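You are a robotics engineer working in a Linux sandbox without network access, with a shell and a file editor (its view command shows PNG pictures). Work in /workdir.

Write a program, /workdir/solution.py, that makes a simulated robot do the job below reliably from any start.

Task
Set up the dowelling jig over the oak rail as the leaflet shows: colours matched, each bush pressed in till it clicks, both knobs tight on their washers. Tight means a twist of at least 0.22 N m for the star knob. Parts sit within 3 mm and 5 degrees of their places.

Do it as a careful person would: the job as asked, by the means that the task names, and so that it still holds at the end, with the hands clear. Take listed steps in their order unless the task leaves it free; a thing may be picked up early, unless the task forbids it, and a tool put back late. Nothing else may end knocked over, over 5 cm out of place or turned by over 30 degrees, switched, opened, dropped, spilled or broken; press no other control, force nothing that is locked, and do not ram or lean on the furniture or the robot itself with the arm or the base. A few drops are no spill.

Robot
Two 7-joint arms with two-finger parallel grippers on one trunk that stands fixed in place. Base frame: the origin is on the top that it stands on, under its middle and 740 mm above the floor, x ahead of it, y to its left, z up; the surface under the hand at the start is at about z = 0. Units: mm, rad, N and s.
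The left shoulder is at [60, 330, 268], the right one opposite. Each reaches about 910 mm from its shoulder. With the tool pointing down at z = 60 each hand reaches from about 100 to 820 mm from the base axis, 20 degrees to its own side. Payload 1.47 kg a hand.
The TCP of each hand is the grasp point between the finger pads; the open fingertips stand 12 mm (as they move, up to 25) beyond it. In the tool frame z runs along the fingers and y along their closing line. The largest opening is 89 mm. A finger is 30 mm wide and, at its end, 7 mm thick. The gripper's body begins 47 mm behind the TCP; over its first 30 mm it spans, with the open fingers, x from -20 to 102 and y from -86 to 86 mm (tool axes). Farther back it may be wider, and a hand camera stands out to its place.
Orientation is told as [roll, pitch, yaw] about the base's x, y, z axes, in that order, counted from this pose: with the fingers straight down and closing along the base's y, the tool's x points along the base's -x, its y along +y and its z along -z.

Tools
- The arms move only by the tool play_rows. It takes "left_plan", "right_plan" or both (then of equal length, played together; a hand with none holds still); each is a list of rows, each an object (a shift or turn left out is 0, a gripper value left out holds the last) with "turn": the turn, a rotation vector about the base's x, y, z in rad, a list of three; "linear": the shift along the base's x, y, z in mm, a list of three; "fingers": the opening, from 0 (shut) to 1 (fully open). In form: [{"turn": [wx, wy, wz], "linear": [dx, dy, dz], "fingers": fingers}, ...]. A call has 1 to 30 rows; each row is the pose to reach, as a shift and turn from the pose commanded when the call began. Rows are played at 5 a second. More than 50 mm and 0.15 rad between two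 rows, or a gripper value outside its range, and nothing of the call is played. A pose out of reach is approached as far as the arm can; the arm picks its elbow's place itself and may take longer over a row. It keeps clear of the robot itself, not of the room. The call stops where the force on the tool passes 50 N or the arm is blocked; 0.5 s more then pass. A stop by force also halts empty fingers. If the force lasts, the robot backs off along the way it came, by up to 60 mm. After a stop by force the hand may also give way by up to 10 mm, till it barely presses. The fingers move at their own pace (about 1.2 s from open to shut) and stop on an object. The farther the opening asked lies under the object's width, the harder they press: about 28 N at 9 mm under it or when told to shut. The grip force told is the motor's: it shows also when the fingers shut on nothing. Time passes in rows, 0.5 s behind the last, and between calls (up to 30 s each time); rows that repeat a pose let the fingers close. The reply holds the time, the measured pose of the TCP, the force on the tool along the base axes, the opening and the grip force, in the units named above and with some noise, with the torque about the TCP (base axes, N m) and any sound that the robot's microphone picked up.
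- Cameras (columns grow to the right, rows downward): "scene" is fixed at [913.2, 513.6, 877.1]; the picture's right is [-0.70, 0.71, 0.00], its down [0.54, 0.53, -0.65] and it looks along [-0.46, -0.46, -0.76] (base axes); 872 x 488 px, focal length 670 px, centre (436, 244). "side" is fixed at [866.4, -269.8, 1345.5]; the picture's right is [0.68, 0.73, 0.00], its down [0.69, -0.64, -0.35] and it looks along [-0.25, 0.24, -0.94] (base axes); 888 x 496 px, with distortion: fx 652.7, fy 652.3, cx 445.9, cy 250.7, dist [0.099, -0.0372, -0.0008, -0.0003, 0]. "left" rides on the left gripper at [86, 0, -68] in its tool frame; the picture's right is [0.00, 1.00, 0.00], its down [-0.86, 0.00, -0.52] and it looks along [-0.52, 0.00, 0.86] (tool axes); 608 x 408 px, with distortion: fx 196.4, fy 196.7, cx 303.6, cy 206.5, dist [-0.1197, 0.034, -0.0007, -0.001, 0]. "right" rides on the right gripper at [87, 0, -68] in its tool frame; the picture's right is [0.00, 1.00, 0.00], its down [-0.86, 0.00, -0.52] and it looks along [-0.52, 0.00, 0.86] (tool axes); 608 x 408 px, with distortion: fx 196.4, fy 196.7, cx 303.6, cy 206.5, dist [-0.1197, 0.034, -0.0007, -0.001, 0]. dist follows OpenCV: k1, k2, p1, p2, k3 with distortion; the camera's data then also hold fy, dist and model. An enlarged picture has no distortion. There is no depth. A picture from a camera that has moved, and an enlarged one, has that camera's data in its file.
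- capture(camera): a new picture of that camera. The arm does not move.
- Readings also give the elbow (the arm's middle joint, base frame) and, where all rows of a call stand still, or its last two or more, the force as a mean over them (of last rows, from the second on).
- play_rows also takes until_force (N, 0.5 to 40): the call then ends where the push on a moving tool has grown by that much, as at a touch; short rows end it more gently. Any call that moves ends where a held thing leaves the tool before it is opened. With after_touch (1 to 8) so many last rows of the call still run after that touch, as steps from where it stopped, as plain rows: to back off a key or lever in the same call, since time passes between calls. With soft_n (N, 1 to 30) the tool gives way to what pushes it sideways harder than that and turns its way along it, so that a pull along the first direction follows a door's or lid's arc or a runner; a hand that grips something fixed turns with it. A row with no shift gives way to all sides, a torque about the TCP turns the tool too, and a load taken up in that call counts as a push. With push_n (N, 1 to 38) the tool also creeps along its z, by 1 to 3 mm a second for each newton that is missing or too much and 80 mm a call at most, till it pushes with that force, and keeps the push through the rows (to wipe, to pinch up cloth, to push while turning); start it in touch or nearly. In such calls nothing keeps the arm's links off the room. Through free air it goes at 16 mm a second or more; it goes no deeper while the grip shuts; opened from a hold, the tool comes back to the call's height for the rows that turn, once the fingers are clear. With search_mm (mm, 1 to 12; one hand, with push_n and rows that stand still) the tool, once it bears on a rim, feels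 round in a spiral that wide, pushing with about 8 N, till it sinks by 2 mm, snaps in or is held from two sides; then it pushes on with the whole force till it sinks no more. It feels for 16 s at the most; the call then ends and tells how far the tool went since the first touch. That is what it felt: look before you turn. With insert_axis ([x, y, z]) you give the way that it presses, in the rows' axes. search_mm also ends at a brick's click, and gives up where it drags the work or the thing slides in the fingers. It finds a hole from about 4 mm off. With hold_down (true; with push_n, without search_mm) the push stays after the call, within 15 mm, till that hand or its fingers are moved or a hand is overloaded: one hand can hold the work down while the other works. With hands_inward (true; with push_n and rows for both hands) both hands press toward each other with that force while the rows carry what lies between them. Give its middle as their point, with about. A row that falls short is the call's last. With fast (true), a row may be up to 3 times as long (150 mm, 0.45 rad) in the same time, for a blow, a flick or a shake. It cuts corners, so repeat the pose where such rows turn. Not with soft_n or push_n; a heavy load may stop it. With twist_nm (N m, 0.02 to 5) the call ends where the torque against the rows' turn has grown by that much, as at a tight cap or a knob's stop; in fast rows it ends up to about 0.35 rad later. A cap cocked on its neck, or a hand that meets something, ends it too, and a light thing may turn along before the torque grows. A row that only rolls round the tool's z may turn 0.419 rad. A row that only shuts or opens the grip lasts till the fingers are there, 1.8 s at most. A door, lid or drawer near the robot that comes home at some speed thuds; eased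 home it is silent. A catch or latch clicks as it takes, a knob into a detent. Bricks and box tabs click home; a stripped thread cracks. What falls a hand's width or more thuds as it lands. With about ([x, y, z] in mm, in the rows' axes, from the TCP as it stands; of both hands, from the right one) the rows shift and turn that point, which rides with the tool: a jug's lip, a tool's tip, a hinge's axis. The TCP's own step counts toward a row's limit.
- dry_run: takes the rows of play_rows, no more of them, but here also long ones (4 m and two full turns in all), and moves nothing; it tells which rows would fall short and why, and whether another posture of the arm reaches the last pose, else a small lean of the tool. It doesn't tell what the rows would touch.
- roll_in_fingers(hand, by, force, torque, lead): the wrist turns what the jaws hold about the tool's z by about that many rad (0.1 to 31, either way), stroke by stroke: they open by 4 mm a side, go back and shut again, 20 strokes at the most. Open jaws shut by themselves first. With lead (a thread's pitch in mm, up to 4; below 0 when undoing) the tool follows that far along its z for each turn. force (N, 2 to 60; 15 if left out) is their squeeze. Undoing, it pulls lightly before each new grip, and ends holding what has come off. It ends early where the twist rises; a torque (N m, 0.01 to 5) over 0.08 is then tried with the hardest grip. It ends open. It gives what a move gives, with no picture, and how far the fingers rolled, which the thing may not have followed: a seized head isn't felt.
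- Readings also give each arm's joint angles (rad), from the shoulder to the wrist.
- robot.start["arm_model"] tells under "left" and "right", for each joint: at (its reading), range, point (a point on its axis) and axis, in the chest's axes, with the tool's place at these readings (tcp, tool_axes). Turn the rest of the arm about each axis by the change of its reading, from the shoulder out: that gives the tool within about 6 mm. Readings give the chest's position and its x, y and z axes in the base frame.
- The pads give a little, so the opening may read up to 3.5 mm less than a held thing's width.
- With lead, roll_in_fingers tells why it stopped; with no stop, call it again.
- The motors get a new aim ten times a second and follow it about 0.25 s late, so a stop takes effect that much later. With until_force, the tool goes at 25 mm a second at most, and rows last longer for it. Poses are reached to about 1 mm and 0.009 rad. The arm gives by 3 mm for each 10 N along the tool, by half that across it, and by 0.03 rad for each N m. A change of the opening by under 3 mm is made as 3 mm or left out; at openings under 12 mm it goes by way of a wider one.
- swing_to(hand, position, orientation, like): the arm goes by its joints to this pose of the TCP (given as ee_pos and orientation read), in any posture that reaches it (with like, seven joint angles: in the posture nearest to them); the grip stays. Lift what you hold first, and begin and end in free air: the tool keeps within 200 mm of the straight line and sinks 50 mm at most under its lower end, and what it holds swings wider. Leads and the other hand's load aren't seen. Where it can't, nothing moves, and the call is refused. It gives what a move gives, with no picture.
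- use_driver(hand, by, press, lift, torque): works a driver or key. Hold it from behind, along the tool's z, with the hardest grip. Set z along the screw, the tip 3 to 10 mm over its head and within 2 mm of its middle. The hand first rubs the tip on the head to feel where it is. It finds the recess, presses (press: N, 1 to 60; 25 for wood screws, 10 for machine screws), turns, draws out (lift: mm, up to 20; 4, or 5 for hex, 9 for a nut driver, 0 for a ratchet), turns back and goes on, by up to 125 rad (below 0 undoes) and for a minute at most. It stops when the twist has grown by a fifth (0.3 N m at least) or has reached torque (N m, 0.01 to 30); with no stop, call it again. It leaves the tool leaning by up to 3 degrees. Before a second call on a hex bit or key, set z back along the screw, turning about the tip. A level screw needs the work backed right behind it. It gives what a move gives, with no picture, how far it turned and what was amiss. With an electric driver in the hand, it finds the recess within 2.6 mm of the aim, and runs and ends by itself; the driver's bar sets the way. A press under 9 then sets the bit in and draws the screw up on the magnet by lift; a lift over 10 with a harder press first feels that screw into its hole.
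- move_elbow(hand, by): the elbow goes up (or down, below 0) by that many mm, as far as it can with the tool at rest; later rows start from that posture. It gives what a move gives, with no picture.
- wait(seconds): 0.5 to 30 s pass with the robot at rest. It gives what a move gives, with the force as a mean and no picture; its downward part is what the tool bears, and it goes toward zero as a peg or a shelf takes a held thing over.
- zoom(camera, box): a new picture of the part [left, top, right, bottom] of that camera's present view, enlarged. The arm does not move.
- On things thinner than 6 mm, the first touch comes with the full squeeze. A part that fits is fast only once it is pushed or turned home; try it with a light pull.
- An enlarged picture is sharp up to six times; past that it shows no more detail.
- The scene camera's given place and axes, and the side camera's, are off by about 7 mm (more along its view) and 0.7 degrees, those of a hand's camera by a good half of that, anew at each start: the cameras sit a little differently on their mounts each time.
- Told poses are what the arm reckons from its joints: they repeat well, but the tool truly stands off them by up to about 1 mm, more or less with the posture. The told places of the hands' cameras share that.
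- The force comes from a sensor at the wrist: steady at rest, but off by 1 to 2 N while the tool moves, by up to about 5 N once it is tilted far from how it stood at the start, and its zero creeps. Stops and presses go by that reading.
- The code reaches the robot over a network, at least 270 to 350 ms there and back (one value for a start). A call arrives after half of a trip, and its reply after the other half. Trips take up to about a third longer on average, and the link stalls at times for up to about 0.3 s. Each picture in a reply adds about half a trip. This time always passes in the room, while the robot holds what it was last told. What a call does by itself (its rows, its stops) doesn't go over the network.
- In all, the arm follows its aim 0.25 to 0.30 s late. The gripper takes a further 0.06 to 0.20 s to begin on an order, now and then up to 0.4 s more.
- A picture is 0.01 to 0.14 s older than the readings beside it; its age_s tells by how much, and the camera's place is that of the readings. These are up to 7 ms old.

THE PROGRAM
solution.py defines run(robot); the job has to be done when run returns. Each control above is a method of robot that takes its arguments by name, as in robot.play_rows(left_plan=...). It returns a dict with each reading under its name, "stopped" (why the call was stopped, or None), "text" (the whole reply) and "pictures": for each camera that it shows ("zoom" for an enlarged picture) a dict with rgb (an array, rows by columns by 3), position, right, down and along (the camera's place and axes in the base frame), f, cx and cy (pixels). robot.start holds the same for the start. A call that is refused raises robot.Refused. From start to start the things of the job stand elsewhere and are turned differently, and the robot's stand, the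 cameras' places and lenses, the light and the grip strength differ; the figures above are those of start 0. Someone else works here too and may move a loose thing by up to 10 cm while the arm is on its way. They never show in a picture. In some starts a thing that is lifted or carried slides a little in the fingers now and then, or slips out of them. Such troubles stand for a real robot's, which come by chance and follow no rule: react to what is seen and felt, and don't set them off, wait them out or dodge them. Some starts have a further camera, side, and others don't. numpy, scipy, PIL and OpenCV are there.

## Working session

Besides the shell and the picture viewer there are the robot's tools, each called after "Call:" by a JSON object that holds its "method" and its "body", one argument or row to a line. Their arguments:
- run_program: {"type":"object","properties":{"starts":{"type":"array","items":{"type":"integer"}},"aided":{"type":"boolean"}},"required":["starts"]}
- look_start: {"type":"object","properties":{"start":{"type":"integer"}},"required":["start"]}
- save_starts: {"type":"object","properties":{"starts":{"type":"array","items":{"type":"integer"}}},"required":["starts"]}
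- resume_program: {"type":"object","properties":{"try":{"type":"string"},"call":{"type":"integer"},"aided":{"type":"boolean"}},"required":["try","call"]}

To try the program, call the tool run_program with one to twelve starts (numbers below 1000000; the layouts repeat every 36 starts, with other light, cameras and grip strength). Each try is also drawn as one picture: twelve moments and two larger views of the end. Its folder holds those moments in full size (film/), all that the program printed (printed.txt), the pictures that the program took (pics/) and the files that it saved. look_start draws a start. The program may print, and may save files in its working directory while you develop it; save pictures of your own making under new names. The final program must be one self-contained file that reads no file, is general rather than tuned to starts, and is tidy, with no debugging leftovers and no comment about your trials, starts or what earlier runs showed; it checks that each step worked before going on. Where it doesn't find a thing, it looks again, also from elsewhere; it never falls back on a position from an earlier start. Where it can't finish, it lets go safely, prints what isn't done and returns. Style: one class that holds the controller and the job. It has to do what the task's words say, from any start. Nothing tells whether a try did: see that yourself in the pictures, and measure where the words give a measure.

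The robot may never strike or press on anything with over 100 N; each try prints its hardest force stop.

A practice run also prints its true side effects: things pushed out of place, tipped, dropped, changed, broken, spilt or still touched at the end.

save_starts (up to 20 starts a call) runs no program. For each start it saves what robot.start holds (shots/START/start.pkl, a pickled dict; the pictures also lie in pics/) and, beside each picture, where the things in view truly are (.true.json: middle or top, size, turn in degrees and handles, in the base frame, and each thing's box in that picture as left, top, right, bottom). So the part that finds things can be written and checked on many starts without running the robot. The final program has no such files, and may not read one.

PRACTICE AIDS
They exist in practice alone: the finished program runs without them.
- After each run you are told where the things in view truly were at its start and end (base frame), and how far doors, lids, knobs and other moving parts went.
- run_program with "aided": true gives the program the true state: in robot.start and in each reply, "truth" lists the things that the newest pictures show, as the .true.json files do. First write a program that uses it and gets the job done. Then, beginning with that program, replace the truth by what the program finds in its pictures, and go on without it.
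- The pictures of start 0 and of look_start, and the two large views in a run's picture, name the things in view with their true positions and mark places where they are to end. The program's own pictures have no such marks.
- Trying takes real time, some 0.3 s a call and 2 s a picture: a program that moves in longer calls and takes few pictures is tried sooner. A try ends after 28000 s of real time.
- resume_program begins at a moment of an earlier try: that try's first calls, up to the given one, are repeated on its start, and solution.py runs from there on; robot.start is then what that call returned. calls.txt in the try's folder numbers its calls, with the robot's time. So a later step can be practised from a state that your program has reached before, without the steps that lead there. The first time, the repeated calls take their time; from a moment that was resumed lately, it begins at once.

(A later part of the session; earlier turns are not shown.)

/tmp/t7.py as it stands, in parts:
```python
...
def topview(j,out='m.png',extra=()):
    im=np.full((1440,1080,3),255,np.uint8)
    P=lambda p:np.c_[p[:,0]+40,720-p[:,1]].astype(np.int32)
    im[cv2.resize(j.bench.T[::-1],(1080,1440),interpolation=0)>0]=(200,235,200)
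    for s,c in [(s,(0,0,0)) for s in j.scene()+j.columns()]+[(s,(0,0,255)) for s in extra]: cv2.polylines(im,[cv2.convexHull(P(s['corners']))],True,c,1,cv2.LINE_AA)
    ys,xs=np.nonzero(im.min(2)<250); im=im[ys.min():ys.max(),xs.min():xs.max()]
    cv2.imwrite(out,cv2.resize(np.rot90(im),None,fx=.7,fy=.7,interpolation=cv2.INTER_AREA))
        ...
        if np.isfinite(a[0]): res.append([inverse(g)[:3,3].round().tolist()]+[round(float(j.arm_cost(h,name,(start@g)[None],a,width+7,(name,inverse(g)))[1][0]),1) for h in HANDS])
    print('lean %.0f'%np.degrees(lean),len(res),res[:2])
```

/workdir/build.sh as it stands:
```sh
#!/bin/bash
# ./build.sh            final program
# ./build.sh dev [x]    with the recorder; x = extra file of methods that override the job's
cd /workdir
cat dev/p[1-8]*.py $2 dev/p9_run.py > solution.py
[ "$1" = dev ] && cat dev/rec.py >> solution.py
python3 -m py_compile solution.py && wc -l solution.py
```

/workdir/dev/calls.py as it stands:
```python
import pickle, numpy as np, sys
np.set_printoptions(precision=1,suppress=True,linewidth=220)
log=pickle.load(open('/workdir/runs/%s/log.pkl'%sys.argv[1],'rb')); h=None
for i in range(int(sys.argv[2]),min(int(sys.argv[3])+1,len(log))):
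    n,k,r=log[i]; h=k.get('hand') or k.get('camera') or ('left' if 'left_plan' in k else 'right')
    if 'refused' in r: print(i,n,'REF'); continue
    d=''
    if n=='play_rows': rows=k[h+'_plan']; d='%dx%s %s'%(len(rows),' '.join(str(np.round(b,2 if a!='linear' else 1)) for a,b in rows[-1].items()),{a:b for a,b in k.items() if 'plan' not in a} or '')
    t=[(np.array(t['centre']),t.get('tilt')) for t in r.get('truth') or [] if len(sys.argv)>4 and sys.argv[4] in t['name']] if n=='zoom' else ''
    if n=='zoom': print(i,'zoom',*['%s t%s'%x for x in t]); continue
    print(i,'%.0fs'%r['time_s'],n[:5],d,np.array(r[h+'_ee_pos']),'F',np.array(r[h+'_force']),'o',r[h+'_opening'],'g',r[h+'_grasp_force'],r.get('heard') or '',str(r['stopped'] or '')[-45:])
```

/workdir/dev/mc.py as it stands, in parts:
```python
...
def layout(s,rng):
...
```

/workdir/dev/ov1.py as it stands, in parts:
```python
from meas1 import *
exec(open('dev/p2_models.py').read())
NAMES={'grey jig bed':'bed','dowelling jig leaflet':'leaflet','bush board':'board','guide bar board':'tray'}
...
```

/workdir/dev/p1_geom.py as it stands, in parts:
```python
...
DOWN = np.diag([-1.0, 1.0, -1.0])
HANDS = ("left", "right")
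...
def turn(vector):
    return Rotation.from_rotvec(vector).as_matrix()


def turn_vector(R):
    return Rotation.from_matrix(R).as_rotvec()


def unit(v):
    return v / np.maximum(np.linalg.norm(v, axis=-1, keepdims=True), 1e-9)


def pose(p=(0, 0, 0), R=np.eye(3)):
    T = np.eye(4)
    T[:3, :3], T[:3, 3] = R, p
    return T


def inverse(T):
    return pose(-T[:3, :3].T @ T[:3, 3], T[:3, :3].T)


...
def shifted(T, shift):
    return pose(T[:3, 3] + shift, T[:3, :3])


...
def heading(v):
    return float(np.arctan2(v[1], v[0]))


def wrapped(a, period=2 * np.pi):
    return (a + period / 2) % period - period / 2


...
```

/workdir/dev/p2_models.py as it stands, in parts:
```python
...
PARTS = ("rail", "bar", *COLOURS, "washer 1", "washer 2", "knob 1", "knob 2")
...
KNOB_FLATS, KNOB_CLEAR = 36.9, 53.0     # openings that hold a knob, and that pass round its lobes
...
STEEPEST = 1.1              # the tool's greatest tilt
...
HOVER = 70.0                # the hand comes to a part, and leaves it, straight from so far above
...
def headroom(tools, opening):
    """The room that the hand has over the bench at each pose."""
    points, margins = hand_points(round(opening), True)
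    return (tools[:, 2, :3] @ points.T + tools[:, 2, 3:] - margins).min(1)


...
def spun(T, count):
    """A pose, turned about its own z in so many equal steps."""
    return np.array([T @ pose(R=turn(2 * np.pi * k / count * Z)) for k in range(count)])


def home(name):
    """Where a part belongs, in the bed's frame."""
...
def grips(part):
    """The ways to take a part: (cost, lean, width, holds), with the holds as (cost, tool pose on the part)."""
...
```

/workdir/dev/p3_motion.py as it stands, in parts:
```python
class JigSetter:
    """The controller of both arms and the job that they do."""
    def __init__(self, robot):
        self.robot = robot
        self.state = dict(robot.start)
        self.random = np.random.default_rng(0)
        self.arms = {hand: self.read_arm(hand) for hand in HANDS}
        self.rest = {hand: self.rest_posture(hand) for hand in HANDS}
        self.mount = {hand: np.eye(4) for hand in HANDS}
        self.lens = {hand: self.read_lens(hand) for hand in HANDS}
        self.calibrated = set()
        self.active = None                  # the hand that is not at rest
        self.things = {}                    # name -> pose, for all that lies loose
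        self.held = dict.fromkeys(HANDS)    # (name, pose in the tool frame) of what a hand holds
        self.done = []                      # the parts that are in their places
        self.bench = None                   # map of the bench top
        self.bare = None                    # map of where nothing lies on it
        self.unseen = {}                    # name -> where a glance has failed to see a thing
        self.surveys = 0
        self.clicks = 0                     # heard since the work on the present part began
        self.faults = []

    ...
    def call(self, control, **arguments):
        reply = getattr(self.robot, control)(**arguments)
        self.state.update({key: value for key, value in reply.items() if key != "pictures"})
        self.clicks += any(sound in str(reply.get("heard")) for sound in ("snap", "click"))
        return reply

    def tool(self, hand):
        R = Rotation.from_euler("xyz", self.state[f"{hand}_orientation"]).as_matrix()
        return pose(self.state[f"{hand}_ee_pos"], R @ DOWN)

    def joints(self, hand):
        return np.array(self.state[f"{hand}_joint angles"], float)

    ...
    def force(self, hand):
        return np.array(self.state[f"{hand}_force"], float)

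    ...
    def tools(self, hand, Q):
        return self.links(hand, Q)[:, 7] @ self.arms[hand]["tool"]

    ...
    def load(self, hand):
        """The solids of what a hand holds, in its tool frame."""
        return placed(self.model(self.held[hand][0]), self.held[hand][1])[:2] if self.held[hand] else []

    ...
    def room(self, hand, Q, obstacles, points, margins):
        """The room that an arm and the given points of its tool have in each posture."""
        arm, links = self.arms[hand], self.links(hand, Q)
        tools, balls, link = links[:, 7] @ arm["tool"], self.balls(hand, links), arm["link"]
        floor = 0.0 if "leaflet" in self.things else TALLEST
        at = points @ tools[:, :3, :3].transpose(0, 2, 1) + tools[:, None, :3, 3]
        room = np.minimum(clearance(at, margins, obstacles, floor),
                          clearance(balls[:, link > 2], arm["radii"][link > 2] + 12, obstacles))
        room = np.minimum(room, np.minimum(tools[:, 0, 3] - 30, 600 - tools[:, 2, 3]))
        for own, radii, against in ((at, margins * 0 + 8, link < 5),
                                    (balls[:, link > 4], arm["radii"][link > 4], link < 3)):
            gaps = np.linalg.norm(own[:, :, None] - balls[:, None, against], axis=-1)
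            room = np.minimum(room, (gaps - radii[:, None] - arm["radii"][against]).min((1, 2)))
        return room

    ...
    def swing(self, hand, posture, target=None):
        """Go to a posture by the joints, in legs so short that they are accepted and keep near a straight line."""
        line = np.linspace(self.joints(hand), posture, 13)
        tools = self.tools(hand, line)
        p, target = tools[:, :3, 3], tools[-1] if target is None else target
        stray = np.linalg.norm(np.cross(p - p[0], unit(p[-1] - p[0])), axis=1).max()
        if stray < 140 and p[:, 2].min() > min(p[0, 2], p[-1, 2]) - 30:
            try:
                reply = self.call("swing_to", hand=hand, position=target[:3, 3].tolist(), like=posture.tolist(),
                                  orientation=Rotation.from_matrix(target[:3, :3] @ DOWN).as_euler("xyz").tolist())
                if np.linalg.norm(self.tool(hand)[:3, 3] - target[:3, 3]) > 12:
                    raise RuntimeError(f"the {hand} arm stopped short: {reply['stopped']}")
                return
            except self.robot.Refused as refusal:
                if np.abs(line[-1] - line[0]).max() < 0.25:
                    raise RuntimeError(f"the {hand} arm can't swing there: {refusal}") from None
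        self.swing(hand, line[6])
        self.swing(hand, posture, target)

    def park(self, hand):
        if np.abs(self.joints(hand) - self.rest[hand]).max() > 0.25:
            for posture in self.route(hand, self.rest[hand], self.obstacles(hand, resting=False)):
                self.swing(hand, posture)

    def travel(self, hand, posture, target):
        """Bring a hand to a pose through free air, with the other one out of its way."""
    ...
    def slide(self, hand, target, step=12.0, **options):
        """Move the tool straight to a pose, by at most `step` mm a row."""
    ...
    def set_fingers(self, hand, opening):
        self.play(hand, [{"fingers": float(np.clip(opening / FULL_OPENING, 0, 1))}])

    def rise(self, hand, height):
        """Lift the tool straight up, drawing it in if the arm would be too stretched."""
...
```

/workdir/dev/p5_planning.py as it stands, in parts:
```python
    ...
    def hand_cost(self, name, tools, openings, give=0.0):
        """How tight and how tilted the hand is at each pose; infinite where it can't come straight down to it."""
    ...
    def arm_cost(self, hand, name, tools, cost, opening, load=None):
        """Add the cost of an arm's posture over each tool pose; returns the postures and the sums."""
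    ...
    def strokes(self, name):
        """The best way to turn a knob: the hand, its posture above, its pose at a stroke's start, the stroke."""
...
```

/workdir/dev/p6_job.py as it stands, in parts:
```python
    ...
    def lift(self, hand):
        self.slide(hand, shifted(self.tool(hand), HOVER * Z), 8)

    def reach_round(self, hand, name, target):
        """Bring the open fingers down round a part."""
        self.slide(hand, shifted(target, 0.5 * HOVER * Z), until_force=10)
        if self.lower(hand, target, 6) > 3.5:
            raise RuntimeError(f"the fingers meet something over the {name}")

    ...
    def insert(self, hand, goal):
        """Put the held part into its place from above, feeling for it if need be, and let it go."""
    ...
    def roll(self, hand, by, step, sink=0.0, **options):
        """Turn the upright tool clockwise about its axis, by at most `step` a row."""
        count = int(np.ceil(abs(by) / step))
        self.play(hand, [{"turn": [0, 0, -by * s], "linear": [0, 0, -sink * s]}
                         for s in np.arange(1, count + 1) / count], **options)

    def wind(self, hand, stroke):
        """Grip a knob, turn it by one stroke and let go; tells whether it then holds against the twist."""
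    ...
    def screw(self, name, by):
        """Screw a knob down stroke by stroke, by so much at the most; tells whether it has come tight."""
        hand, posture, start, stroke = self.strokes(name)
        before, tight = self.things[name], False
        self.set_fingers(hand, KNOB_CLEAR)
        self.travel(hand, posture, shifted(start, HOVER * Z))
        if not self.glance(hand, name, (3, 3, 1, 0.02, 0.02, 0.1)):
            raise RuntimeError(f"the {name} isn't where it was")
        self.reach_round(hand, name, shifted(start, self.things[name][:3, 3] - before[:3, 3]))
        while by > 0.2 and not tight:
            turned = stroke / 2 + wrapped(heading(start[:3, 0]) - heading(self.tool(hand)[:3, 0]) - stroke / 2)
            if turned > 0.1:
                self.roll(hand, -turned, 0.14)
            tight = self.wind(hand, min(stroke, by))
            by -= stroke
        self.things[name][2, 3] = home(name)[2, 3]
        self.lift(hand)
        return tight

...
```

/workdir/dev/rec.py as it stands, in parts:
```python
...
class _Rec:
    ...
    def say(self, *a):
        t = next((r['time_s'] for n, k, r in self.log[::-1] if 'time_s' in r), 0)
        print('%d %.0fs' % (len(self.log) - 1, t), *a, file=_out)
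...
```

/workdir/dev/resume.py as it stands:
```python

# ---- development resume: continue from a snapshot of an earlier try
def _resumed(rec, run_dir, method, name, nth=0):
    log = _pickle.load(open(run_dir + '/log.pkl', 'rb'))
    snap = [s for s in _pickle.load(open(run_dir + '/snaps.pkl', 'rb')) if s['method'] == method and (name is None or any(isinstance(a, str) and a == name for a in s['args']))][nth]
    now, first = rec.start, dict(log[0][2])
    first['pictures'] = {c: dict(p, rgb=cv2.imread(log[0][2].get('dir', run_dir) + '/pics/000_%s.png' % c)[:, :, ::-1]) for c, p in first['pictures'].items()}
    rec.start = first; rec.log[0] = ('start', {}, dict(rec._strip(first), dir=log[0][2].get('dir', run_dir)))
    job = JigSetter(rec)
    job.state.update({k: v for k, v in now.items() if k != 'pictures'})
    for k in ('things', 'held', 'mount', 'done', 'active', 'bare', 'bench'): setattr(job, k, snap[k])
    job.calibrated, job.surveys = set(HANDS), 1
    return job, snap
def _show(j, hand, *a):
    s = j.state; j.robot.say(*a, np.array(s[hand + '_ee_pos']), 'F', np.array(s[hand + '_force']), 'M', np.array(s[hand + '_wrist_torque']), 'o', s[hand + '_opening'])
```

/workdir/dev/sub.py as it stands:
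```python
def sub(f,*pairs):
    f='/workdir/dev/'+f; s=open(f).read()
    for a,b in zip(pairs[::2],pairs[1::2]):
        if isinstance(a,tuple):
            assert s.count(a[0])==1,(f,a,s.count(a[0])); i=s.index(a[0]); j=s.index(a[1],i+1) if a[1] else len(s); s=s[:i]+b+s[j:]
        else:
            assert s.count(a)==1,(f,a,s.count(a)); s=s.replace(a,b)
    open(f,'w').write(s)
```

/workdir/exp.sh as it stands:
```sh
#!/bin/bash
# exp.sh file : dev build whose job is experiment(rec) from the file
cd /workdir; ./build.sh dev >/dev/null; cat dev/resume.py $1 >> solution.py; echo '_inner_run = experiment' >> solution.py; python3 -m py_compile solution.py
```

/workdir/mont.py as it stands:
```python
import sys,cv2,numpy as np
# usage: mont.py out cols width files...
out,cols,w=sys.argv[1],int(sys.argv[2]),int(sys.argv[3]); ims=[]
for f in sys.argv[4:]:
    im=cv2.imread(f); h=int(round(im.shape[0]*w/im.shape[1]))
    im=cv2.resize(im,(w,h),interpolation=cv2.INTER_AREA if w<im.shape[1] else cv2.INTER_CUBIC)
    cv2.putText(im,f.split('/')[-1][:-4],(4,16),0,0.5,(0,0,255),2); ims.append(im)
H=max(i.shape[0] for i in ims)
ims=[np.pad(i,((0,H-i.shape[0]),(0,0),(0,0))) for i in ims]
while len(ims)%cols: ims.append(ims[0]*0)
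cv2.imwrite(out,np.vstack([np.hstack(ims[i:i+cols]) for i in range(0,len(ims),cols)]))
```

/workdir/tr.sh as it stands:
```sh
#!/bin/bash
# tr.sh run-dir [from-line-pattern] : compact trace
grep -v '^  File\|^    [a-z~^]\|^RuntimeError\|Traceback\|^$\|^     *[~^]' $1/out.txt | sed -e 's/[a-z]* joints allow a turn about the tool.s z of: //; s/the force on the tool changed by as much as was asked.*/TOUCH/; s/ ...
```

```bash
cd /workdir && for s in 18 9 10; do ./tr.sh runs/018_start$s . 200; done; python3 dev/calls.py 018_start18 0 12 | cut -c1-260; python3 mont.py m.png 2 760 runs/018_start9/pics/00[12]_scene.png runs/018_start10/pics/00[12]_scene.png || ls runs/018_start9/pics
```

```text
0 0s 18 left [ 2.52 -1.04 -0.68 2.86 2.54 -1.27 -1.35] 1.0471975511965976 [113.02 213.06 93.12]
5 10s refused
7 12s refused
9 14s refused
11 16s refused
11 16s !! travel the left arm can't swing there: it found no way there; nothing moved
 _inner_run(rec)
 [Previous line repeated 1 more time]
11 16s PRINT CRASH RuntimeError: the left arm can't swing there: it found no way there; nothing moved
11 16s END cpu 1
0 0s 9 right [ 2. -0.87 -0.79 2.74 2.51 -1.17 -2.03] 2.0943951023931953 [ 190.04 -229.27 93.12]
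7 16s hover [ 1.97 -0.84 -0.79 2.74 2.53 -1.16 -2.05] [ 189.6 -229.5 162.9] [ 0.4 -0.1 0.1] None [170.0, -493.9, 490.0]
10 22s lower -0.6 F [ 0.1 -0.1 0. ]
10 22s low [ 2.04 -0.7 -0.98 2.85 2.38 -0.9 -1.99] [ 190.3 -228.8 92.5] [ 0.1 -0.1 0. ] None [175.0, -459.0, 510.1]
12 28s rolled [ 1.42 -0.35 -0.6 2.78 2.83 -0.69 -0.52] [ 190.5 -228.5 92.6] [-0.1 -0.3 0. ] None [79.9, -394.1, 558.2]
14 32s back [ 2.03 -0.69 -0.97 2.85 2.39 -0.89 -2. ] [ 190.2 -229. 92.2] [ 0.3 -0.2 0.4] None [171.0, -458.8, 511.9]
15 37s rolled [ 1.41 -0.35 -0.59 2.78 2.84 -0.68 -0.53] [ 190.4 -228.4 91.7] [ 0.2 -0.3 -0.1] None [80.1, -392.2, 558.1]
16 41s back [ 2.04 -0.69 -0.97 2.85 2.39 -0.89 -2. ] [ 190.9 -228.9 92.2] [0. 0.1 0.2] None [172.0, -456.8, 513.0]
17 46s rolled [ 1.42 -0.35 -0.59 2.78 2.84 -0.68 -0.53] [ 190.5 -228.9 91.6] [ 0.5 -0.1 0.1] None [80.1, -392.0, 558.1]
18 50s back [ 2.02 -0.69 -0.97 2.85 2.4 -0.88 -2.01] [ 190.1 -229.3 92. ] [ 0.3 0.1 -0.3] None [170.0, -457.9, 513.1]
19 52s lifted [ 1.97 -0.84 -0.79 2.74 2.52 -1.15 -2.05] [ 190.5 -229. 162.5] [ 0.3 0.3 -0.3] None [170.0, -494.1, 489.9]
21 58s parked [-0.97 -0.63 0.01 2.19 0.01 1.57 -0.01] [ 227.5 -566.1 369.7] [ 0.2 -0.2 -0.1] None [-11.9, -223.2, 536.0]
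21 58s END cpu 1
0 0s 10 left [ 2.4 -0.68 -0.88 2.63 2.56 -1.07 1.1 ] 3.141592653589793 [147.17 153.48 93.12]
6 15s hover [ 2.34 -0.63 -0.85 2.62 2.6 -1.04 1.03] [147.1 153.4 162.8] [-0.2 0.3 0. ] None [188.9, 406.0, 525.1]
9 20s lower 0.3 F [-0.1 -0.2 0. ]
9 20s low [ 2.44 -0.46 -1.04 2.71 2.55 -0.77 1.04] [147.6 153.1 93.4] [-0.1 -0.2 0. ] None [171.0, 364.2, 542.0]
11 28s rolled [ 2.82 -1.09 -1.21 2.81 2.07 -1.23 -1.51] [147.7 153.4 92.9] [-0.2 -0.2 0. ] None [313.0, 362.9, 421.0]
13 34s back [ 2.22 -0.31 -0.91 2.68 2.74 -0.7 0.79] [147.7 152.5 92.8] [ 0. -0.1 0. ] None [128.9, 351.9, 556.9]
14 40s rolled [ 2.82 -1.09 -1.2 2.82 2.07 -1.23 -1.5 ] [147.6 153.4 92.5] [-0.3 -0.5 -0.3] None [314.0, 362.8, 419.9]
15 46s back [ 2.23 -0.31 -0.92 2.68 2.74 -0.7 0.79] [147.4 152.9 92.3] [ 0.1 -0.3 0.1] None [129.2, 350.8, 556.9]
16 53s rolled [ 2.82 -1.1 -1.21 2.81 2.07 -1.23 -1.51] [147.7 152.9 92.1] [0. 0.1 0.1] None [315.0, 363.0, 418.1]
17 58s back [ 2.22 -0.31 -0.93 2.68 2.75 -0.7 0.77] [147.6 153.3 92.3] [-0.1 -0.1 0. ] None [129.0, 352.0, 557.1]
18 61s lifted [ 2.14 -0.5 -0.74 2.59 2.73 -0.97 0.84] [147.8 152.9 162.4] [-0.1 -0.2 -0.5] None [148.0, 401.0, 543.0]
20 68s parked [-0.93 -0.62 -0.01 2.19 -0.01 1.58 0.01] [229.3 566.2 369.8] [ 0. -0.1 -0.1] None [-17.1, 228.1, 537.0]
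20 68s END cpu 1
0 0s start  [512.6 -40.3 343.5] F [0. 0. 0.] o 88.9 g 0.0  
1 1s play_ 1x[ 0.   0.  17.6] [0. 0. 0.]  [368.4 280.3 344.8] F [-0.2  0.2  0.1] o 88.9 g 0.1  
2 3s play_ 1x0.6  [368.4 280.3 344.8] F [-0.1  0.3 -0.1] o 52.8 g 0.1  
3 7s swing  [ 228.6 -566.1  369.8] F [ 0.1 -0.1  0. ] o 88.9 g 0.1  
4 10s swing  [261.6 -75.8 470. ] F [ 0.2  0.6 -0.3] o 52.8 g 0.1  
5 swing_to REF
6 12s swing  [220.  -31.5 287.3] F [ 0.1  0.5 -0.1] o 52.8 g 0.0  
7 swing_to REF
8 14s swing  [161.   70.7 193.3] F [-0.1  0.7  0.2] o 52.8 g 0.0  
9 swing_to REF
10 16s swing  [131.7 139.4 168.3] F [0.4 0.3 0.1] o 52.8 g 0.1  
11 swing_to REF
000_left.json
000_left.png
000_right.json
000_right.png
000_scene.json
000_scene.png
000_side.json
000_side.png
010_scene.json
010_scene.png
014_scene.json
014_scene.png
017_scene.json
017_scene.png[ WARN:0@0.012] global loadsave.cpp:275 findDecoder imread_('runs/018_start9/pics/00[12]_scene.png'): can't open/read file: check file path/integrity
Traceback (most recent call last):
  File "/workdir/mont.py", line 5, in <module>
    im=cv2.imread(f); h=int(round(im.shape[0]*w/im.shape[1]))
                                  ^^^^^^^^
AttributeError: 'NoneType' object has no attribute 'shape'
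```

```bash
cd /workdir && cat > dev/x3.py <<'E'
def experiment(rec):
    j = JigSetter(rec); j.things = _pickle.load(open('/tmp/lay18.pkl', 'rb'))
    def dry(hand, p, yaw):
        now = j.tool(hand); T = pose(p, turn(yaw * Z) @ DOWN)
        rows = [{'linear': (T[:3, 3] + 200 * Z - now[:3, 3]).tolist(), 'turn': turn_vector(T[:3, :3] @ now[:3, :3].T).tolist()}]
        rows.append(dict(rows[0], linear=(T[:3, 3] - now[:3, 3]).tolist()))
        try: r = j.robot._r.dry_run(**{hand + '_plan': rows}); t = ' / '.join(l for l in r['text'].splitlines() if not l.startswith(('left_', 'right_', 'chest', 'time_s', 'truth')))
        except rec.Refused as e: t = 'REF ' + str(e)
        print(hand, np.array(p), round(np.degrees(yaw)), t, file=_out)
    for h in HANDS: j.rise(h, 345); j.set_fingers(h, 53)
    j.park('right')
    for yaw in np.arange(-4, 4) * np.pi / 4: dry('left', (113, 213, 93), yaw)
    for d in (150, 170, 190): dry('left', np.array((60, 330, 93)) + d * unit(np.array((53., -117, 0))), np.radians(114))
    j.park('left')
    print('left at rest', file=_out)
    for yaw in np.arange(-4, 4) * np.pi / 4: dry('right', (113, 213, 93), yaw)
    q = np.array([-1.9, 0.1, 0.9, 1.4, 0, 1.6, 0]); print(j.tools('left', q[None])[0, :3, 3], file=_out)
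    j.swing('left', q); print('left swivelled', j.joints('left'), file=_out)
    for yaw in np.arange(-4, 4) * np.pi / 4: dry('right', (113, 213, 93), yaw)
    j.call('capture', camera='scene')
E
./exp.sh dev/x3.py; python3 - <<'E'
__name__='x'
exec(open('/workdir/dev/mc.py').read())
j=layout(18,np.random.default_rng(0))
for q in ([-1.9, 0.1, 0.9, 1.4, 0, 1.6, 0],[-1.9,0.,0.9,1.75,0,1.4,0]):
    print(j.tools('left',np.array([q]))[0])
E
```

```text
[[  0.53   0.84   0.11 317.31]
 [  0.84  -0.54   0.02 756.57]
 [  0.08   0.08  -0.99 430.82]
 [  0.     0.     0.     1.  ]]
[[  0.54   0.84  -0.   317.86]
 [  0.84  -0.54  -0.01 731.54]
 [ -0.01  -0.    -1.   328.8 ]
 [  0.     0.     0.     1.  ]]
```

Call:
{"method": "run_program", "body": {
  "starts": [18],
  "aided": true
}}

```text
start 18: the program ran to its end; ended at 26 s after 34 calls; force stops 0; side effects: none; picture: runs/019_start18/film.png
truly, at the start (base frame, mm): grey jig bed middle [231.0, 211.0, 33.0], turned -1.0 degrees; oak rail middle [204.0, 472.0, 21.0], turned -90.0 degrees; guide bar middle [279.0, 501.0, 23.0], turned -90.0 degrees; thick washer middle [247.0, -75.0, 20.0], turned -90.0 degrees; thick washer middle [247.0, -165.0, 20.0], turned -90.0 degrees; red drill bush middle [147.0, -62.0, 12.0], turned 73.0 degrees; yellow drill bush middle [141.0, -123.0, 12.0], turned 85.0 degrees; blue drill bush middle [259.0, -32.0, 21.0], turned -64.0 degrees; star knob middle [308.0, -107.0, 24.0], turned -13.0 degrees; star knob middle [332.0, -201.0, 24.0], turned -131.0 degrees; dowelling jig leaflet middle [512.0, 171.0, 133.0], turned -85.0 degrees; guide bar board middle [244.0, 501.0, 9.0], turned -90.0 degrees; bush board middle [250.0, -120.0, 11.0], turned -90.0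 degrees
truly, at the end (base frame, mm): grey jig bed middle [231.0, 211.0, 33.0], turned -1.0 degrees; oak rail middle [204.0, 472.0, 21.0], turned -90.0 degrees; guide bar middle [279.0, 501.0, 23.0], turned -90.0 degrees; thick washer middle [247.0, -75.0, 20.0], turned -90.0 degrees; thick washer middle [247.0, -165.0, 20.0], turned -90.0 degrees; red drill bush middle [147.0, -62.0, 12.0], turned 73.0 degrees; yellow drill bush middle [141.0, -123.0, 12.0], turned 85.0 degrees; blue drill bush middle [259.0, -32.0, 21.0], turned -64.0 degrees; star knob middle [308.0, -107.0, 24.0], turned -13.0 degrees; star knob middle [332.0, -201.0, 24.0], turned -131.0 degrees
```

```bash
cd /workdir && cut -c1-330 runs/019_start18/out.txt
```

```text
left [113 213  93] -180 left hand would fall short: row 2 (row 2: the arm would meet the robot's body; short by 128.0 mm and 0.0 rad; no clear posture reaches the last pose from here; it does with the tool turned by [0.262, 0.0, 0.0] rad about the base axes)
left [113 213  93] -135 left hand would fall short: row 2 (row 2: the arm would meet the robot's body; short by 164.0 mm and 0.0 rad; no clear posture reaches the last pose from here; it does with the tool turned by [0.192, 0.192, 0.0] rad about the base axes)
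left [113 213  93] -90 left hand would fall short: row 2 (row 2: the arm would meet the robot's body; short by 159.0 mm and 0.0 rad; no clear posture reaches the last pose from here; it does with the tool turned by [0.192, 0.192, 0.0] rad about the base axes)
left [113 213  93] -45 left hand would fall short: row 2 (row 2: the arm would meet the robot's body; short by 152.0 mm and 0.0 rad; no clear posture reaches the last pose from here; it does with the tool turned by [0.367, 0.367, 0.0] rad about the base axes)
left [113 213  93] 0 left hand would fall short: row 2 (row 2: the arm would meet the robot's body; short by 161.0 mm and 0.0 rad; no clear posture reaches the last pose from here; it does with the tool turned by [0.0, 0.262, 0.0] rad about the base axes)
left [113 213  93] 45 left hand would fall short: row 2 (row 2: the arm would meet the robot's body; short by 136.0 mm and 0.0 rad; no clear posture reaches the last pose from here; it does with the tool turned by [0.0, 0.262, 0.0] rad about the base axes)
left [113 213  93] 90 left hand would fall short: row 2 (row 2: the arm would meet the robot's body; short by 45.0 mm and 0.0 rad; another posture of the arm reaches the last pose)
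left [113 213  93] 135 left hand would fall short: row 2 (row 2: the arm would meet the robot's body; short by 46.0 mm and 0.0 rad; another posture of the arm reaches the last pose)
left [121.89 193.37  93.  ] 114 every row is in reach
left [130.15 175.15  93.  ] 114 every row is in reach
left [138.4  156.93  93.  ] 114 every row is in reach
left at rest
right [113 213  93] -180 right hand would fall short: row 1, 2 (row 1: the arm would meet the other arm; short by 86.0 mm and 0.105 rad; no clear posture reaches the last pose from here; it does with the tool turned by [0.524, 0.0, 0.0] rad about the base axes)
right [113 213  93] -135 right hand would fall short: row 1, 2 (row 1: the arm would meet the other arm; short by 105.0 mm and 0.227 rad; no clear posture reaches the last pose from here; it does with the tool turned by [0.367, 0.367, 0.0] rad about the base axes)
right [113 213  93] -90 right hand would fall short: row 1, 2 (row 1: the arm would meet the robot's body; short by 93.0 mm and 0.279 rad; no clear posture reaches the last pose from here; it does with the tool turned by [0.0, 0.524, 0.0] rad about the base axes)
right [113 213  93] -45 right hand would fall short: row 1, 2 (row 1: the arm would meet the other arm; short by 86.0 mm and 0.332 rad; no clear posture reaches the last pose from here; it does with the tool turned by [0.367, 0.367, 0.0] rad about the base axes)
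right [113 213  93] 0 right hand would fall short: row 1, 2 (row 1: the arm would meet the robot's body; short by 182.0 mm and 0.506 rad; no clear posture reaches the last pose from here; it does with the tool turned by [0.0, 0.524, 0.0] rad about the base axes)
right [113 213  93] 45 right hand would fall short: row 1, 2 (row 1: the arm would meet the other arm; short by 96.0 mm and 0.175 rad; no clear posture reaches the last pose from here; it does with the tool turned by [0.0, 0.524, 0.0] rad about the base axes)
right [113 213  93] 90 right hand would fall short: row 1, 2 (row 1: the arm would meet the other arm; short by 74.0 mm and 0.052 rad; no clear posture reaches the last pose from here; it does with the tool turned by [0.192, 0.192, 0.0] rad about the base axes)
right [113 213  93] 135 right hand would fall short: row 1, 2 (row 1: the arm would meet the other arm; short by 74.0 mm and 0.017 rad; no clear posture reaches the last pose from here; it does with the tool turned by [0.367, -0.367, 0.0] rad about the base axes)
[317.31 756.57 430.82]
left swivelled [-1.73  0.09  0.71  1.4   0.02  1.6  -0.02]
right [113 213  93] -180 right hand would fall short: row 1, 2 (row 1: the arm would meet the other arm; short by 3.0 mm and 0.0 rad; no clear posture reaches the last pose from here; it does with the tool turned by [0.262, 0.0, 0.0] rad about the base axes)
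right [113 213  93] -135 right hand would fall short: row 2 (row 2: the arm would meet the other arm; short by 160.0 mm and 0.0 rad; no clear posture reaches the last pose from here; it does with the tool turned by [0.192, 0.192, 0.0] rad about the base axes)
right [113 213  93] -90 right hand would fall short: row 1, 2 (row 1: the arm would meet the robot's body; short by 42.0 mm and 0.14 rad; no clear posture reaches the last pose from here; it does with the tool turned by [0.0, 0.524, 0.0] rad about the base axes)
right [113 213  93] -45 right hand would fall short: row 1, 2 (row 1: the arm would meet the other arm; short by 15.0 mm and 0.052 rad; no clear posture reaches the last pose from here; it does with the tool turned by [0.367, 0.367, 0.0] rad about the base axes)
right [113 213  93] 0 right hand would fall short: row 1, 2 (row 1: the arm would meet the robot's body; short by 184.0 mm and 0.524 rad; no clear posture reaches the last pose from here; it does with the tool turned by [0.0, 0.262, 0.0] rad about the base axes)
right [113 213  93] 45 right hand would fall short: row 1, 2 (row 1: the arm would meet the robot's body; short by 71.0 mm and 0.122 rad; no clear posture reaches the last pose from here; it does with the tool turned by [0.192, 0.192, 0.0] rad about the base axes)
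right [113 213  93] 90 every row is in reach
right [113 213  93] 135 every row is in reach
7 22s END cpu 0
```

```bash
cd /workdir && python3 - <<'E'
import sys; sys.path.insert(0,'dev')
from sub import sub
sub('p3_motion.py',
('''        if stray < 140 and p[:, 2]''','''    def park('''),
'''        direct = stray < 140 and p[:, 2].min() > min(p[0, 2], p[-1, 2]) - 30
        if direct:
            try:
                self.call("swing_to", hand=hand, position=target[:3, 3].tolist(), like=posture.tolist(),
                          orientation=Rotation.from_matrix(target[:3, :3] @ DOWN).as_euler("xyz").tolist())
            except self.robot.Refused:
                direct = np.abs(line[-1] - line[0]).max() < 0.3
                if direct:
                    self.slide(hand, target)
        if not direct:
            self.swing(hand, line[6])
            self.swing(hand, posture, target)
        elif np.linalg.norm(self.tool(hand)[:3, 3] - target[:3, 3]) > 12:
            self.barred[hand].append(posture)
            raise RuntimeError(f"the {hand} arm stopped short: {self.state['stopped']}")

''',
'''        self.surveys = 0
''' if False else '''        room = np.minimum(room, np.minimum(tools[:, 0, 3] - 30, 600 - tools[:, 2, 3]))
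''','''        room = np.minimum(room, np.minimum(tools[:, 0, 3] - 30, 600 - tools[:, 2, 3]))
        for posture in self.barred[hand]:
            room[np.abs(Q - posture).max(1) < 0.2] = -10
''')
sub('p2_models.py','''        self.surveys = 0
''','''        self.barred = {hand: [] for hand in HANDS}      # postures that an arm has failed to reach
        self.surveys = 0
''') if 'self.surveys = 0' in open('dev/p2_models.py').read() else sub('p3_motion.py','''        self.surveys = 0
''','''        self.barred = {hand: [] for hand in HANDS}      # postures that an arm has failed to reach
        self.surveys = 0
''')
E
cat > dev/x3.py <<'E'
def experiment(rec):
    j = JigSetter(rec); j.things = _pickle.load(open('/tmp/lay18.pkl', 'rb'))
    name = 'knob 2'; j.things[name] = j.things['bed'] @ home(name)
    for h in HANDS: j.rise(h, 345)
    for attempt in range(4):
        hand, posture, start, stroke = j.strokes(name)
        def show(w): rec.say(w, j.joints(hand), j.tool(hand)[:3, 3], round(np.degrees(heading(-j.tool(hand)[:3, 0]))), j.force(hand), j.state['stopped'], j.state[hand + '_elbow'])
        rec.say(hand, posture, stroke, start[:3, 3])
        j.set_fingers(hand, KNOB_CLEAR)
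        try:
            j.travel(hand, posture, shifted(start, HOVER * Z)); show('hover')
            j.reach_round(hand, name, start); show('low')
            break
        except RuntimeError as e: show(str(e))
    j.call('capture', camera='scene')
    for k in range(2):
        j.roll(hand, stroke, 0.11, 0.2, twist_nm=0.4); show('rolled')
        j.roll(hand, -stroke, 0.14); show('back')
    j.roll(hand, -0.8, 0.1); show('far back')
    j.roll(hand, 2.4, 0.1); show('far on')
    j.roll(hand, -0.5, 0.1); show('back')
    j.lift(hand); show('lifted')
    j.park(hand); show('parked')
E
./exp.sh dev/x3.py
```

```text
(no output)
```

Call:
{"method": "run_program", "body": {
  "starts": [18],
  "aided": true
}}

```text
start 18: the program ran to its end; ended at 55 s after 25 calls; force stops 0; side effects: none; picture: runs/020_start18/film.png
truly, at the start (base frame, mm): grey jig bed middle [231.0, 211.0, 33.0], turned -1.0 degrees; oak rail middle [204.0, 472.0, 21.0], turned -90.0 degrees; guide bar middle [279.0, 501.0, 23.0], turned -90.0 degrees; thick washer middle [247.0, -75.0, 20.0], turned -90.0 degrees; thick washer middle [247.0, -165.0, 20.0], turned -90.0 degrees; red drill bush middle [147.0, -62.0, 12.0], turned 73.0 degrees; yellow drill bush middle [141.0, -123.0, 12.0], turned 85.0 degrees; blue drill bush middle [259.0, -32.0, 21.0], turned -64.0 degrees; star knob middle [308.0, -107.0, 24.0], turned -13.0 degrees; star knob middle [332.0, -201.0, 24.0], turned -131.0 degrees; dowelling jig leaflet middle [512.0, 171.0, 133.0], turned -85.0 degrees; guide bar board middle [244.0, 501.0, 9.0], turned -90.0 degrees; bush board middle [250.0, -120.0, 11.0], turned -90.0 degrees
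truly, at the end (base frame, mm): grey jig bed middle [231.0, 211.0, 33.0], turned -1.0 degrees; oak rail middle [204.0, 472.0, 21.0], turned -90.0 degrees; guide bar middle [279.0, 501.0, 23.0], turned -90.0 degrees; thick washer middle [247.0, -75.0, 20.0], turned -90.0 degrees; thick washer middle [247.0, -165.0, 20.0], turned -90.0 degrees; red drill bush middle [147.0, -62.0, 12.0], turned 73.0 degrees; yellow drill bush middle [141.0, -123.0, 12.0], turned 85.0 degrees; blue drill bush middle [259.0, -32.0, 21.0], turned -64.0 degrees; star knob middle [308.0, -107.0, 24.0], turned -13.0 degrees; star knob middle [332.0, -201.0, 24.0], turned -131.0 degrees; guide bar board middle [244.0, 501.0, 9.0], turned -90.0 degrees
```

```bash
cd /workdir && ./tr.sh runs/020_start18 . 260
```

```text
1 1s left [ 2.52 -1.04 -0.68 2.86 2.54 -1.27 -1.35] 1.0471975511965976 [113.02 213.06 93.12]
5 10s refused
7 12s refused
9 14s refused
11 16s refused
12 19s hover [ 2.52 -1.03 -0.69 2.85 2.54 -1.27 -1.36] [113.4 213.3 163. ] 149 [0.1 0.4 0.1] None [266.9, 438.1, 452.1]
14 24s lower -0.4 F [-0.1 0.3 0.1]
14 24s low [ 2.56 -0.94 -0.87 3. 2.34 -1.03 -1.25] [113. 212.9 92.7] 149 [-0.1 0.3 0.1] None [263.0, 415.9, 467.9]
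16 28s rolled [ 2.65 -1.05 -0.92 3.02 2.27 -1.13 -2.19] [112.7 213. 92.6] 89 [-0.2 0. 0.3] None [290.0, 406.1, 440.9]
17 30s back [ 2.4 -0.78 -0.79 2.97 2.45 -0.91 -1.44] [112.9 213.1 92.3] 149 [-0.1 0.3 0.3] None [217.1, 424.1, 502.2]
18 33s rolled [ 2.64 -1.04 -0.92 3.02 2.27 -1.12 -2.2 ] [113.1 212.8 92.5] 89 [-0.2 0.4 -0.1] None [288.0, 407.0, 443.1]
19 36s back [ 2.41 -0.79 -0.8 2.97 2.44 -0.92 -1.42] [113.1 213.1 92.6] 149 [-0.3 0.3 0. ] None [220.8, 424.2, 500.0]
20 38s far back [ 2.28 -0.68 -0.72 2.95 2.54 -0.84 -1.12] [113. 212.9 92.3] 175 [-0.2 0.2 0. ] None [186.9, 425.1, 520.0]
21 44s far on [ 2.73 -1.18 -0.97 3.04 2.21 -1.23 -2.76] [113. 213.5 92.2] 51 [0.1 0. 0. ] None [314.0, 394.1, 408.9]
22 45s back [ 2.64 -1.04 -0.92 3.02 2.28 -1.12 -2.37] [113. 213.2 93. ] 79 [-0.2 0.3 0. ] None [288.1, 407.1, 443.1]
23 48s lifted [ 2.59 -1.1 -0.7 2.87 2.51 -1.31 -2.49] [113.3 213.1 162.5] 79 [ 0.1 0.1 -0.1] None [284.0, 429.0, 437.0]
25 54s parked [-0.97 -0.62 0.01 2.18 0.01 1.58 -0.01] [228.2 565.7 369.4] -125 [0.9 0.5 0. ] None [-11.1, 223.9, 537.1]
25 54s END cpu 1
```

```bash
cd /workdir && python3 - <<'E'
import sys; sys.path.insert(0,'dev')
from sub import sub
sub('p6_job.py',
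('''        while by > 0.2 and not tight:''','''        self.things[name][2, 3] = home'''),
'''        while by > 0.2 and not tight:
            if turned > 0.1:
                self.roll(hand, -turned, 0.14)
            tight = self.wind(hand, min(stroke, by))
            turned = stroke / 2 + wrapped(heading(start[:3, 0]) - heading(self.tool(hand)[:3, 0]) - stroke / 2)
            by -= max(turned, 0.2)
''',
'''        before, tight = self.things[name], False
''','''        before, tight, turned = self.things[name], False, 0.0
''')
E
export OMP_NUM_THREADS=1 OPENBLAS_NUM_THREADS=1
(python3 dev/mc.py 0 0 1 2 3 4 6 7 8 9 10 11 12 > /tmp/a.txt 2>&1 &  python3 dev/mc.py 0 13 14 15 16 17 18 19 20 21 22 23 24 25 > /tmp/b.txt 2>&1; wait); cat /tmp/a.txt /tmp/b.txt
```

```text
0 27s rail:Lh(4) bar:Rh(4) ['tray']
1 45s red:R90(5)>R0(4)>Rh blue:R90>R0(4)>Rh 
2 28s rail:Lh(5) bar:Lh(5) ['tray']
3 23s knob 1:Rh>stroke120 
4 26s rail:Lh(4) bar:Lh(4) knob 1:Rh(5) ['tray']
6 23s blue:Rh(5) 
7 38s rail:FAIL bar:Rh(5) red:R98(4)>R0(5)>Rh ['tray']
8 37s yellow:R90(4)>R0(4)>Rh blue:Rh(4) knob 2:R90(5)>Rh(4) 
9 30s rail:Rh(4) yellow:R90(5)>R0(5)>Rh knob 2:Rh>stroke120 
10 35s rail:Lh(4) yellow:L90(5)>L0(4)>Lh 
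11 25s knob 2:R90(5)>Rh(5) 
12 24s rail:Rh(4) ['tray']
13 35s blue:R90(5)>R0(4)>Rh 
14 33s red:L90(6)>L0(5)>Lh yellow:FAIL blue:Rh(5) 
15 26s rail:Lh(4) knob 2:Lh>stroke60 
16 37s rail:Lh(4) yellow:R90(6)>R0(5)>Rh ['tray']
17 29s bar:PUSH>Lh(5) knob 2:R90(5)>Rh(4) 
18 36s rail:Lh(4) bar:Lh(4) yellow:L90(4)>L0(4)>Lh knob 2:Lh>stroke60 
19 27s rail:Lh(5) knob 2:R90(4)>Rh(5) ['tray']
20 21s rail:Rh(4) knob 1:Rh>stroke120 ['tray']
21 48s rail:Lh(4) yellow:L90(4)>L0(4)>Lh blue:L90>L0(4)>Lh knob 2:Lh>stroke120 
22 38s yellow:R90(5)>R0(5)>Rh blue:R90(5)>R0(4)>Rh knob 2:Rh>stroke120 
23 36s rail:Rh(4) yellow:R0(4)>Rh blue:R0(4)>Rh 
24 35s red:R90(5)>R0(4)>Rh yellow:R0(6)>Rh knob 2:Rh>stroke120 
25 23s rail:Lh(4) ['tray']
```

```bash
cd /workdir && cat > /tmp/t14.py <<'E'
__name__='x'
exec(open('/workdir/dev/mc.py').read()); exec(open('/tmp/t7.py').read())
for s,name in ((7,'rail'),(14,'yellow')):
    j=layout(s,np.random.default_rng(0)); start=j.things[name]
    for n in PARTS[:PARTS.index(name)]: j.things.pop(n,None); j.done.append(n)
    print(s,{n:T[:3,3].round().tolist() for n,T in j.things.items()},start[:3,2],start[:3,0]); topview(j,f'm{s%2}.png')
    starts=spun(start,2) if name=='rail' else spun(start @ pose(R=turn(heading(start[2, :2]) * Z)), 24)
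    for cost,lean,width,holds in grips(name):
        res=[]
        for hc,g in holds:
            P=starts@g
            if headroom(P,width).max()<0 or P[:,2,2].min()>-np.cos(STEEPEST): continue
            a=j.hand_cost(name,P,(width,width+7))
            if np.isfinite(a).any(): res.append([inverse(g)[:3,3].round().tolist()]+[round(float(j.arm_cost(h,name,P,a,width+7,(name,inverse(g)))[1].min()),1) for h in HANDS])
        if res: print('lean %.0f'%np.degrees(lean),len(res),sorted(res,key=lambda r:min(r[1:]))[:2])
a,b=cv2.imread('m1.png'),cv2.imread('m0.png'); h=max(len(a),len(b)); cv2.imwrite('m.png',np.hstack([np.pad(x,((0,h-len(x)),(0,10),(0,0))) for x in (a,b)]))
E
python3 /tmp/t14.py
```

```text
7 {'bed': [559.0, 31.0, 0.0], 'rail': [850.0, -90.0, 17.0], 'bar': [810.0, -32.0, 23.0], 'washer 1': [272.0, 1.0, 20.0], 'washer 2': [182.0, 10.0, 20.0], 'red': [240.0, 104.0, 13.0], 'yellow': [140.0, 5.0, 26.0], 'blue': [292.0, 56.0, 28.0], 'knob 1': [225.0, -3.0, 32.0], 'knob 2': [178.0, -79.0, 32.0], 'leaflet': [559.0, -272.0, 0.0], 'board': [227.0, 2.0, 0.0]} [-0.05  0.22  0.97] [-0.98 -0.21  0.  ]
lean 0 16 [[[-40.0, 0.0, 18.0], inf, inf], [[40.0, 0.0, 18.0], inf, inf]]
lean 0 16 [[[40.0, -0.0, 18.0], inf, inf], [[-40.0, 0.0, 18.0], inf, inf]]
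lean 15 7 [[[-39.0, 0.0, 33.0], inf, inf], [[39.0, 0.0, 13.0], inf, inf]]
lean 15 7 [[[-39.0, 0.0, 13.0], inf, inf], [[39.0, 0.0, 33.0], inf, inf]]
lean 15 7 [[[39.0, -0.0, 13.0], inf, inf], [[-39.0, 0.0, 33.0], inf, inf]]
lean 15 7 [[[39.0, -0.0, 33.0], inf, inf], [[-39.0, 0.0, 13.0], inf, inf]]
14 {'bed': [221.0, -11.0, 0.0], 'washer 1': [297.0, -225.0, 20.0], 'washer 2': [297.0, -315.0, 20.0], 'yellow': [222.0, -376.0, 13.0], 'blue': [350.0, -384.0, 13.0], 'knob 1': [389.0, -194.0, 32.0], 'knob 2': [358.0, -315.0, 32.0], 'leaflet': [548.0, 132.0, 0.0], 'board': [300.0, -270.0, 0.0], 'tray': [304.0, 309.0, 0.0]} [0.93 0.11 0.34] [ 0.24  0.53 -0.81]
lean 120 1 [[[-10.0, 0.0, 23.0], inf, inf]]
```

View /workdir/m.png

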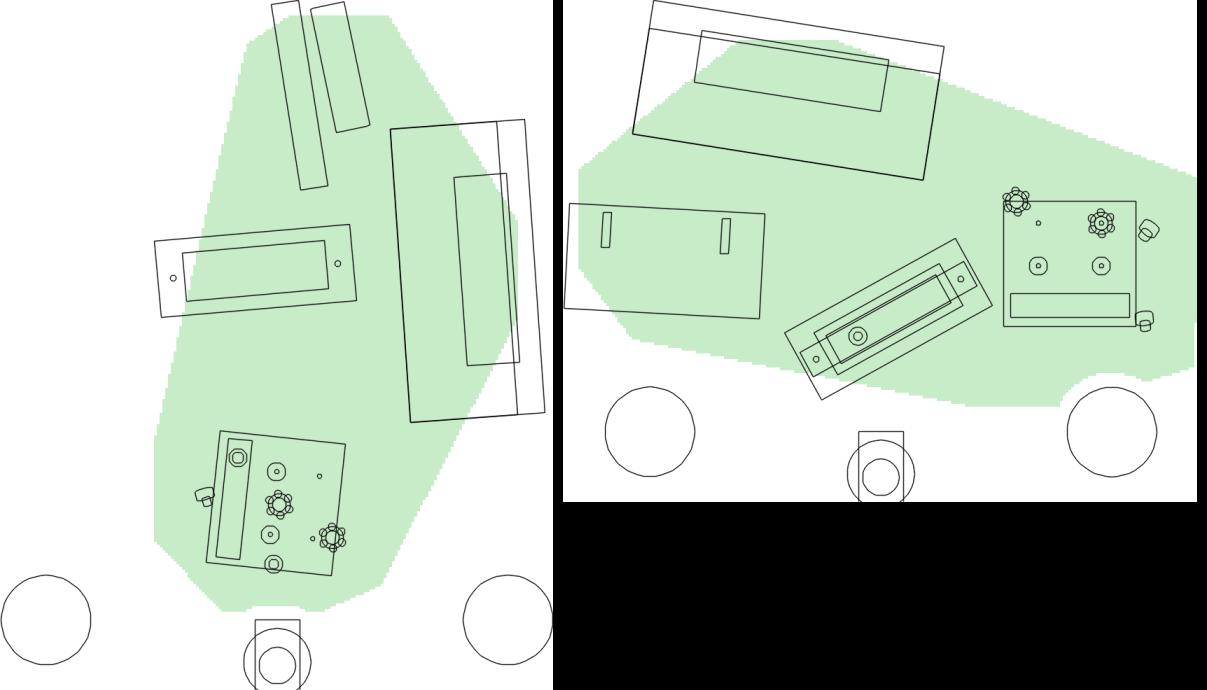

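```bash
cd /workdir && ls shots/7/pics shots/14/pics | tr '\n' ' '; ls runs | tr '\n' ' '; python3 - <<'E'
import cv2,json,glob,numpy as np
out=[]
for s,n in ((7,'oak rail'),(14,'yellow drill bush')):
    for f in glob.glob(f'shots/{s}/pics/*.true.json'):
        d=json.load(open(f)); d=d if isinstance(d,list) else d.get('things',d)
        for t in d:
            if t['name']==n:
                print(f,t); b=t.get('box') or t.get('bbox'); im=cv2.imread(f.replace('.true.json','.png'))
                c=(int((b[0]+b[2])/2),int((b[1]+b[3])/2)); r=max(b[2]-b[0],b[3]-b[1])*0.6+25
                out.append(cv2.resize(cv2.getRectSubPix(im,(int(2*r),int(2*r)),c),(380,380),interpolation=cv2.INTER_CUBIC))
cv2.imwrite('m.png',np.hstack(out[:4]))
E
```

```text
shots/14/pics: 000_left.json 000_left.png 000_left.true.json 000_right.json 000_right.png 000_right.true.json 000_scene.json 000_scene.png 000_scene.true.json 000_side.json 000_side.png 000_side.true.json  shots/7/pics: 000_left.json 000_left.png 000_left.true.json 000_right.json 000_right.png 000_right.true.json 000_scene.json 000_scene.png 000_scene.true.json 000_side.json 000_side.png 000_side.true.json 002_start0 004_start0 005_start0 006_start0 006_start1 006_start2 006_start3 006_start4 006_start6 007_start0 007_start1 007_start14 007_start17 007_start18 007_start19 007_start2 007_start23 007_start4 007_start6 007_start7 007_start8 008_start0 008_start23 008_start4 008_start7 008_start8 009_start15 009_start20 010_start15 010_start20 011_start15 012_start15 013_start15 013_start20 014_start12 014_start15 015_start10 015_start12 015_start15 015_start3 016_start0 016_start10 016_start17 016_start21 016_start23 016_start4 017_start10 018_start10 018_start18 018_start9 019_start18 020_start18 shots/7/pics/000_side.true.json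 {'name': 'oak rail', 'centre': [850.0, -90.0, 17.0], 'size': [180.0, 45.0, 24.0], 'yaw': -168.0, 'tilt': 13, 'foot_top_z': [0.0, 34.0], 'box': [458, 154, 494, 191]}
shots/7/pics/000_scene.true.json {'name': 'oak rail', 'centre': [850.0, -90.0, 17.0], 'size': [180.0, 45.0, 24.0], 'yaw': -168.0, 'tilt': 13, 'foot_top_z': [0.0, 34.0], 'box': [189, 336, 302, 448]}
shots/7/pics/000_right.true.json {'name': 'oak rail', 'centre': [850.0, -90.0, 17.0], 'size': [180.0, 45.0, 24.0], 'yaw': -168.0, 'tilt': 13, 'foot_top_z': [0.0, 34.0], 'box': [297, 271, 323, 311]}
shots/7/pics/000_left.true.json {'name': 'oak rail', 'centre': [850.0, -90.0, 17.0], 'size': [180.0, 45.0, 24.0], 'yaw': -168.0, 'tilt': 13, 'foot_top_z': [0.0, 34.0], 'box': [229, 285, 254, 318]}
shots/14/pics/000_side.true.json {'name': 'yellow drill bush', 'centre': [217.0, -377.0, 11.0], 'size': [26.0, 26.0, 23.0], 'yaw': 136.0, 'tilt': 70, 'foot_top_z': [-8.0, 31.0], 'box': [514, 166, 525, 176]}
shots/14/pics/000_scene.true.json {'name': 'yellow drill bush', 'centre': [217.0, -377.0, 11.0], 'size': [26.0, 26.0, 23.0], 'yaw': 136.0, 'tilt': 70, 'foot_top_z': [-8.0, 31.0], 'box': [161, 357, 182, 377]}
shots/14/pics/000_right.true.json {'name': 'yellow drill bush', 'centre': [217.0, -377.0, 11.0], 'size': [26.0, 26.0, 23.0], 'yaw': 136.0, 'tilt': 70, 'foot_top_z': [-8.0, 31.0], 'box': [266, -110, 291, -50]}
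shots/14/pics/000_left.true.json {'name': 'yellow drill bush', 'centre': [217.0, -377.0, 11.0], 'size': [26.0, 26.0, 23.0], 'yaw': 136.0, 'tilt': 70, 'foot_top_z': [-8.0, 31.0], 'box': [-98, -43, -5, 21]}
```

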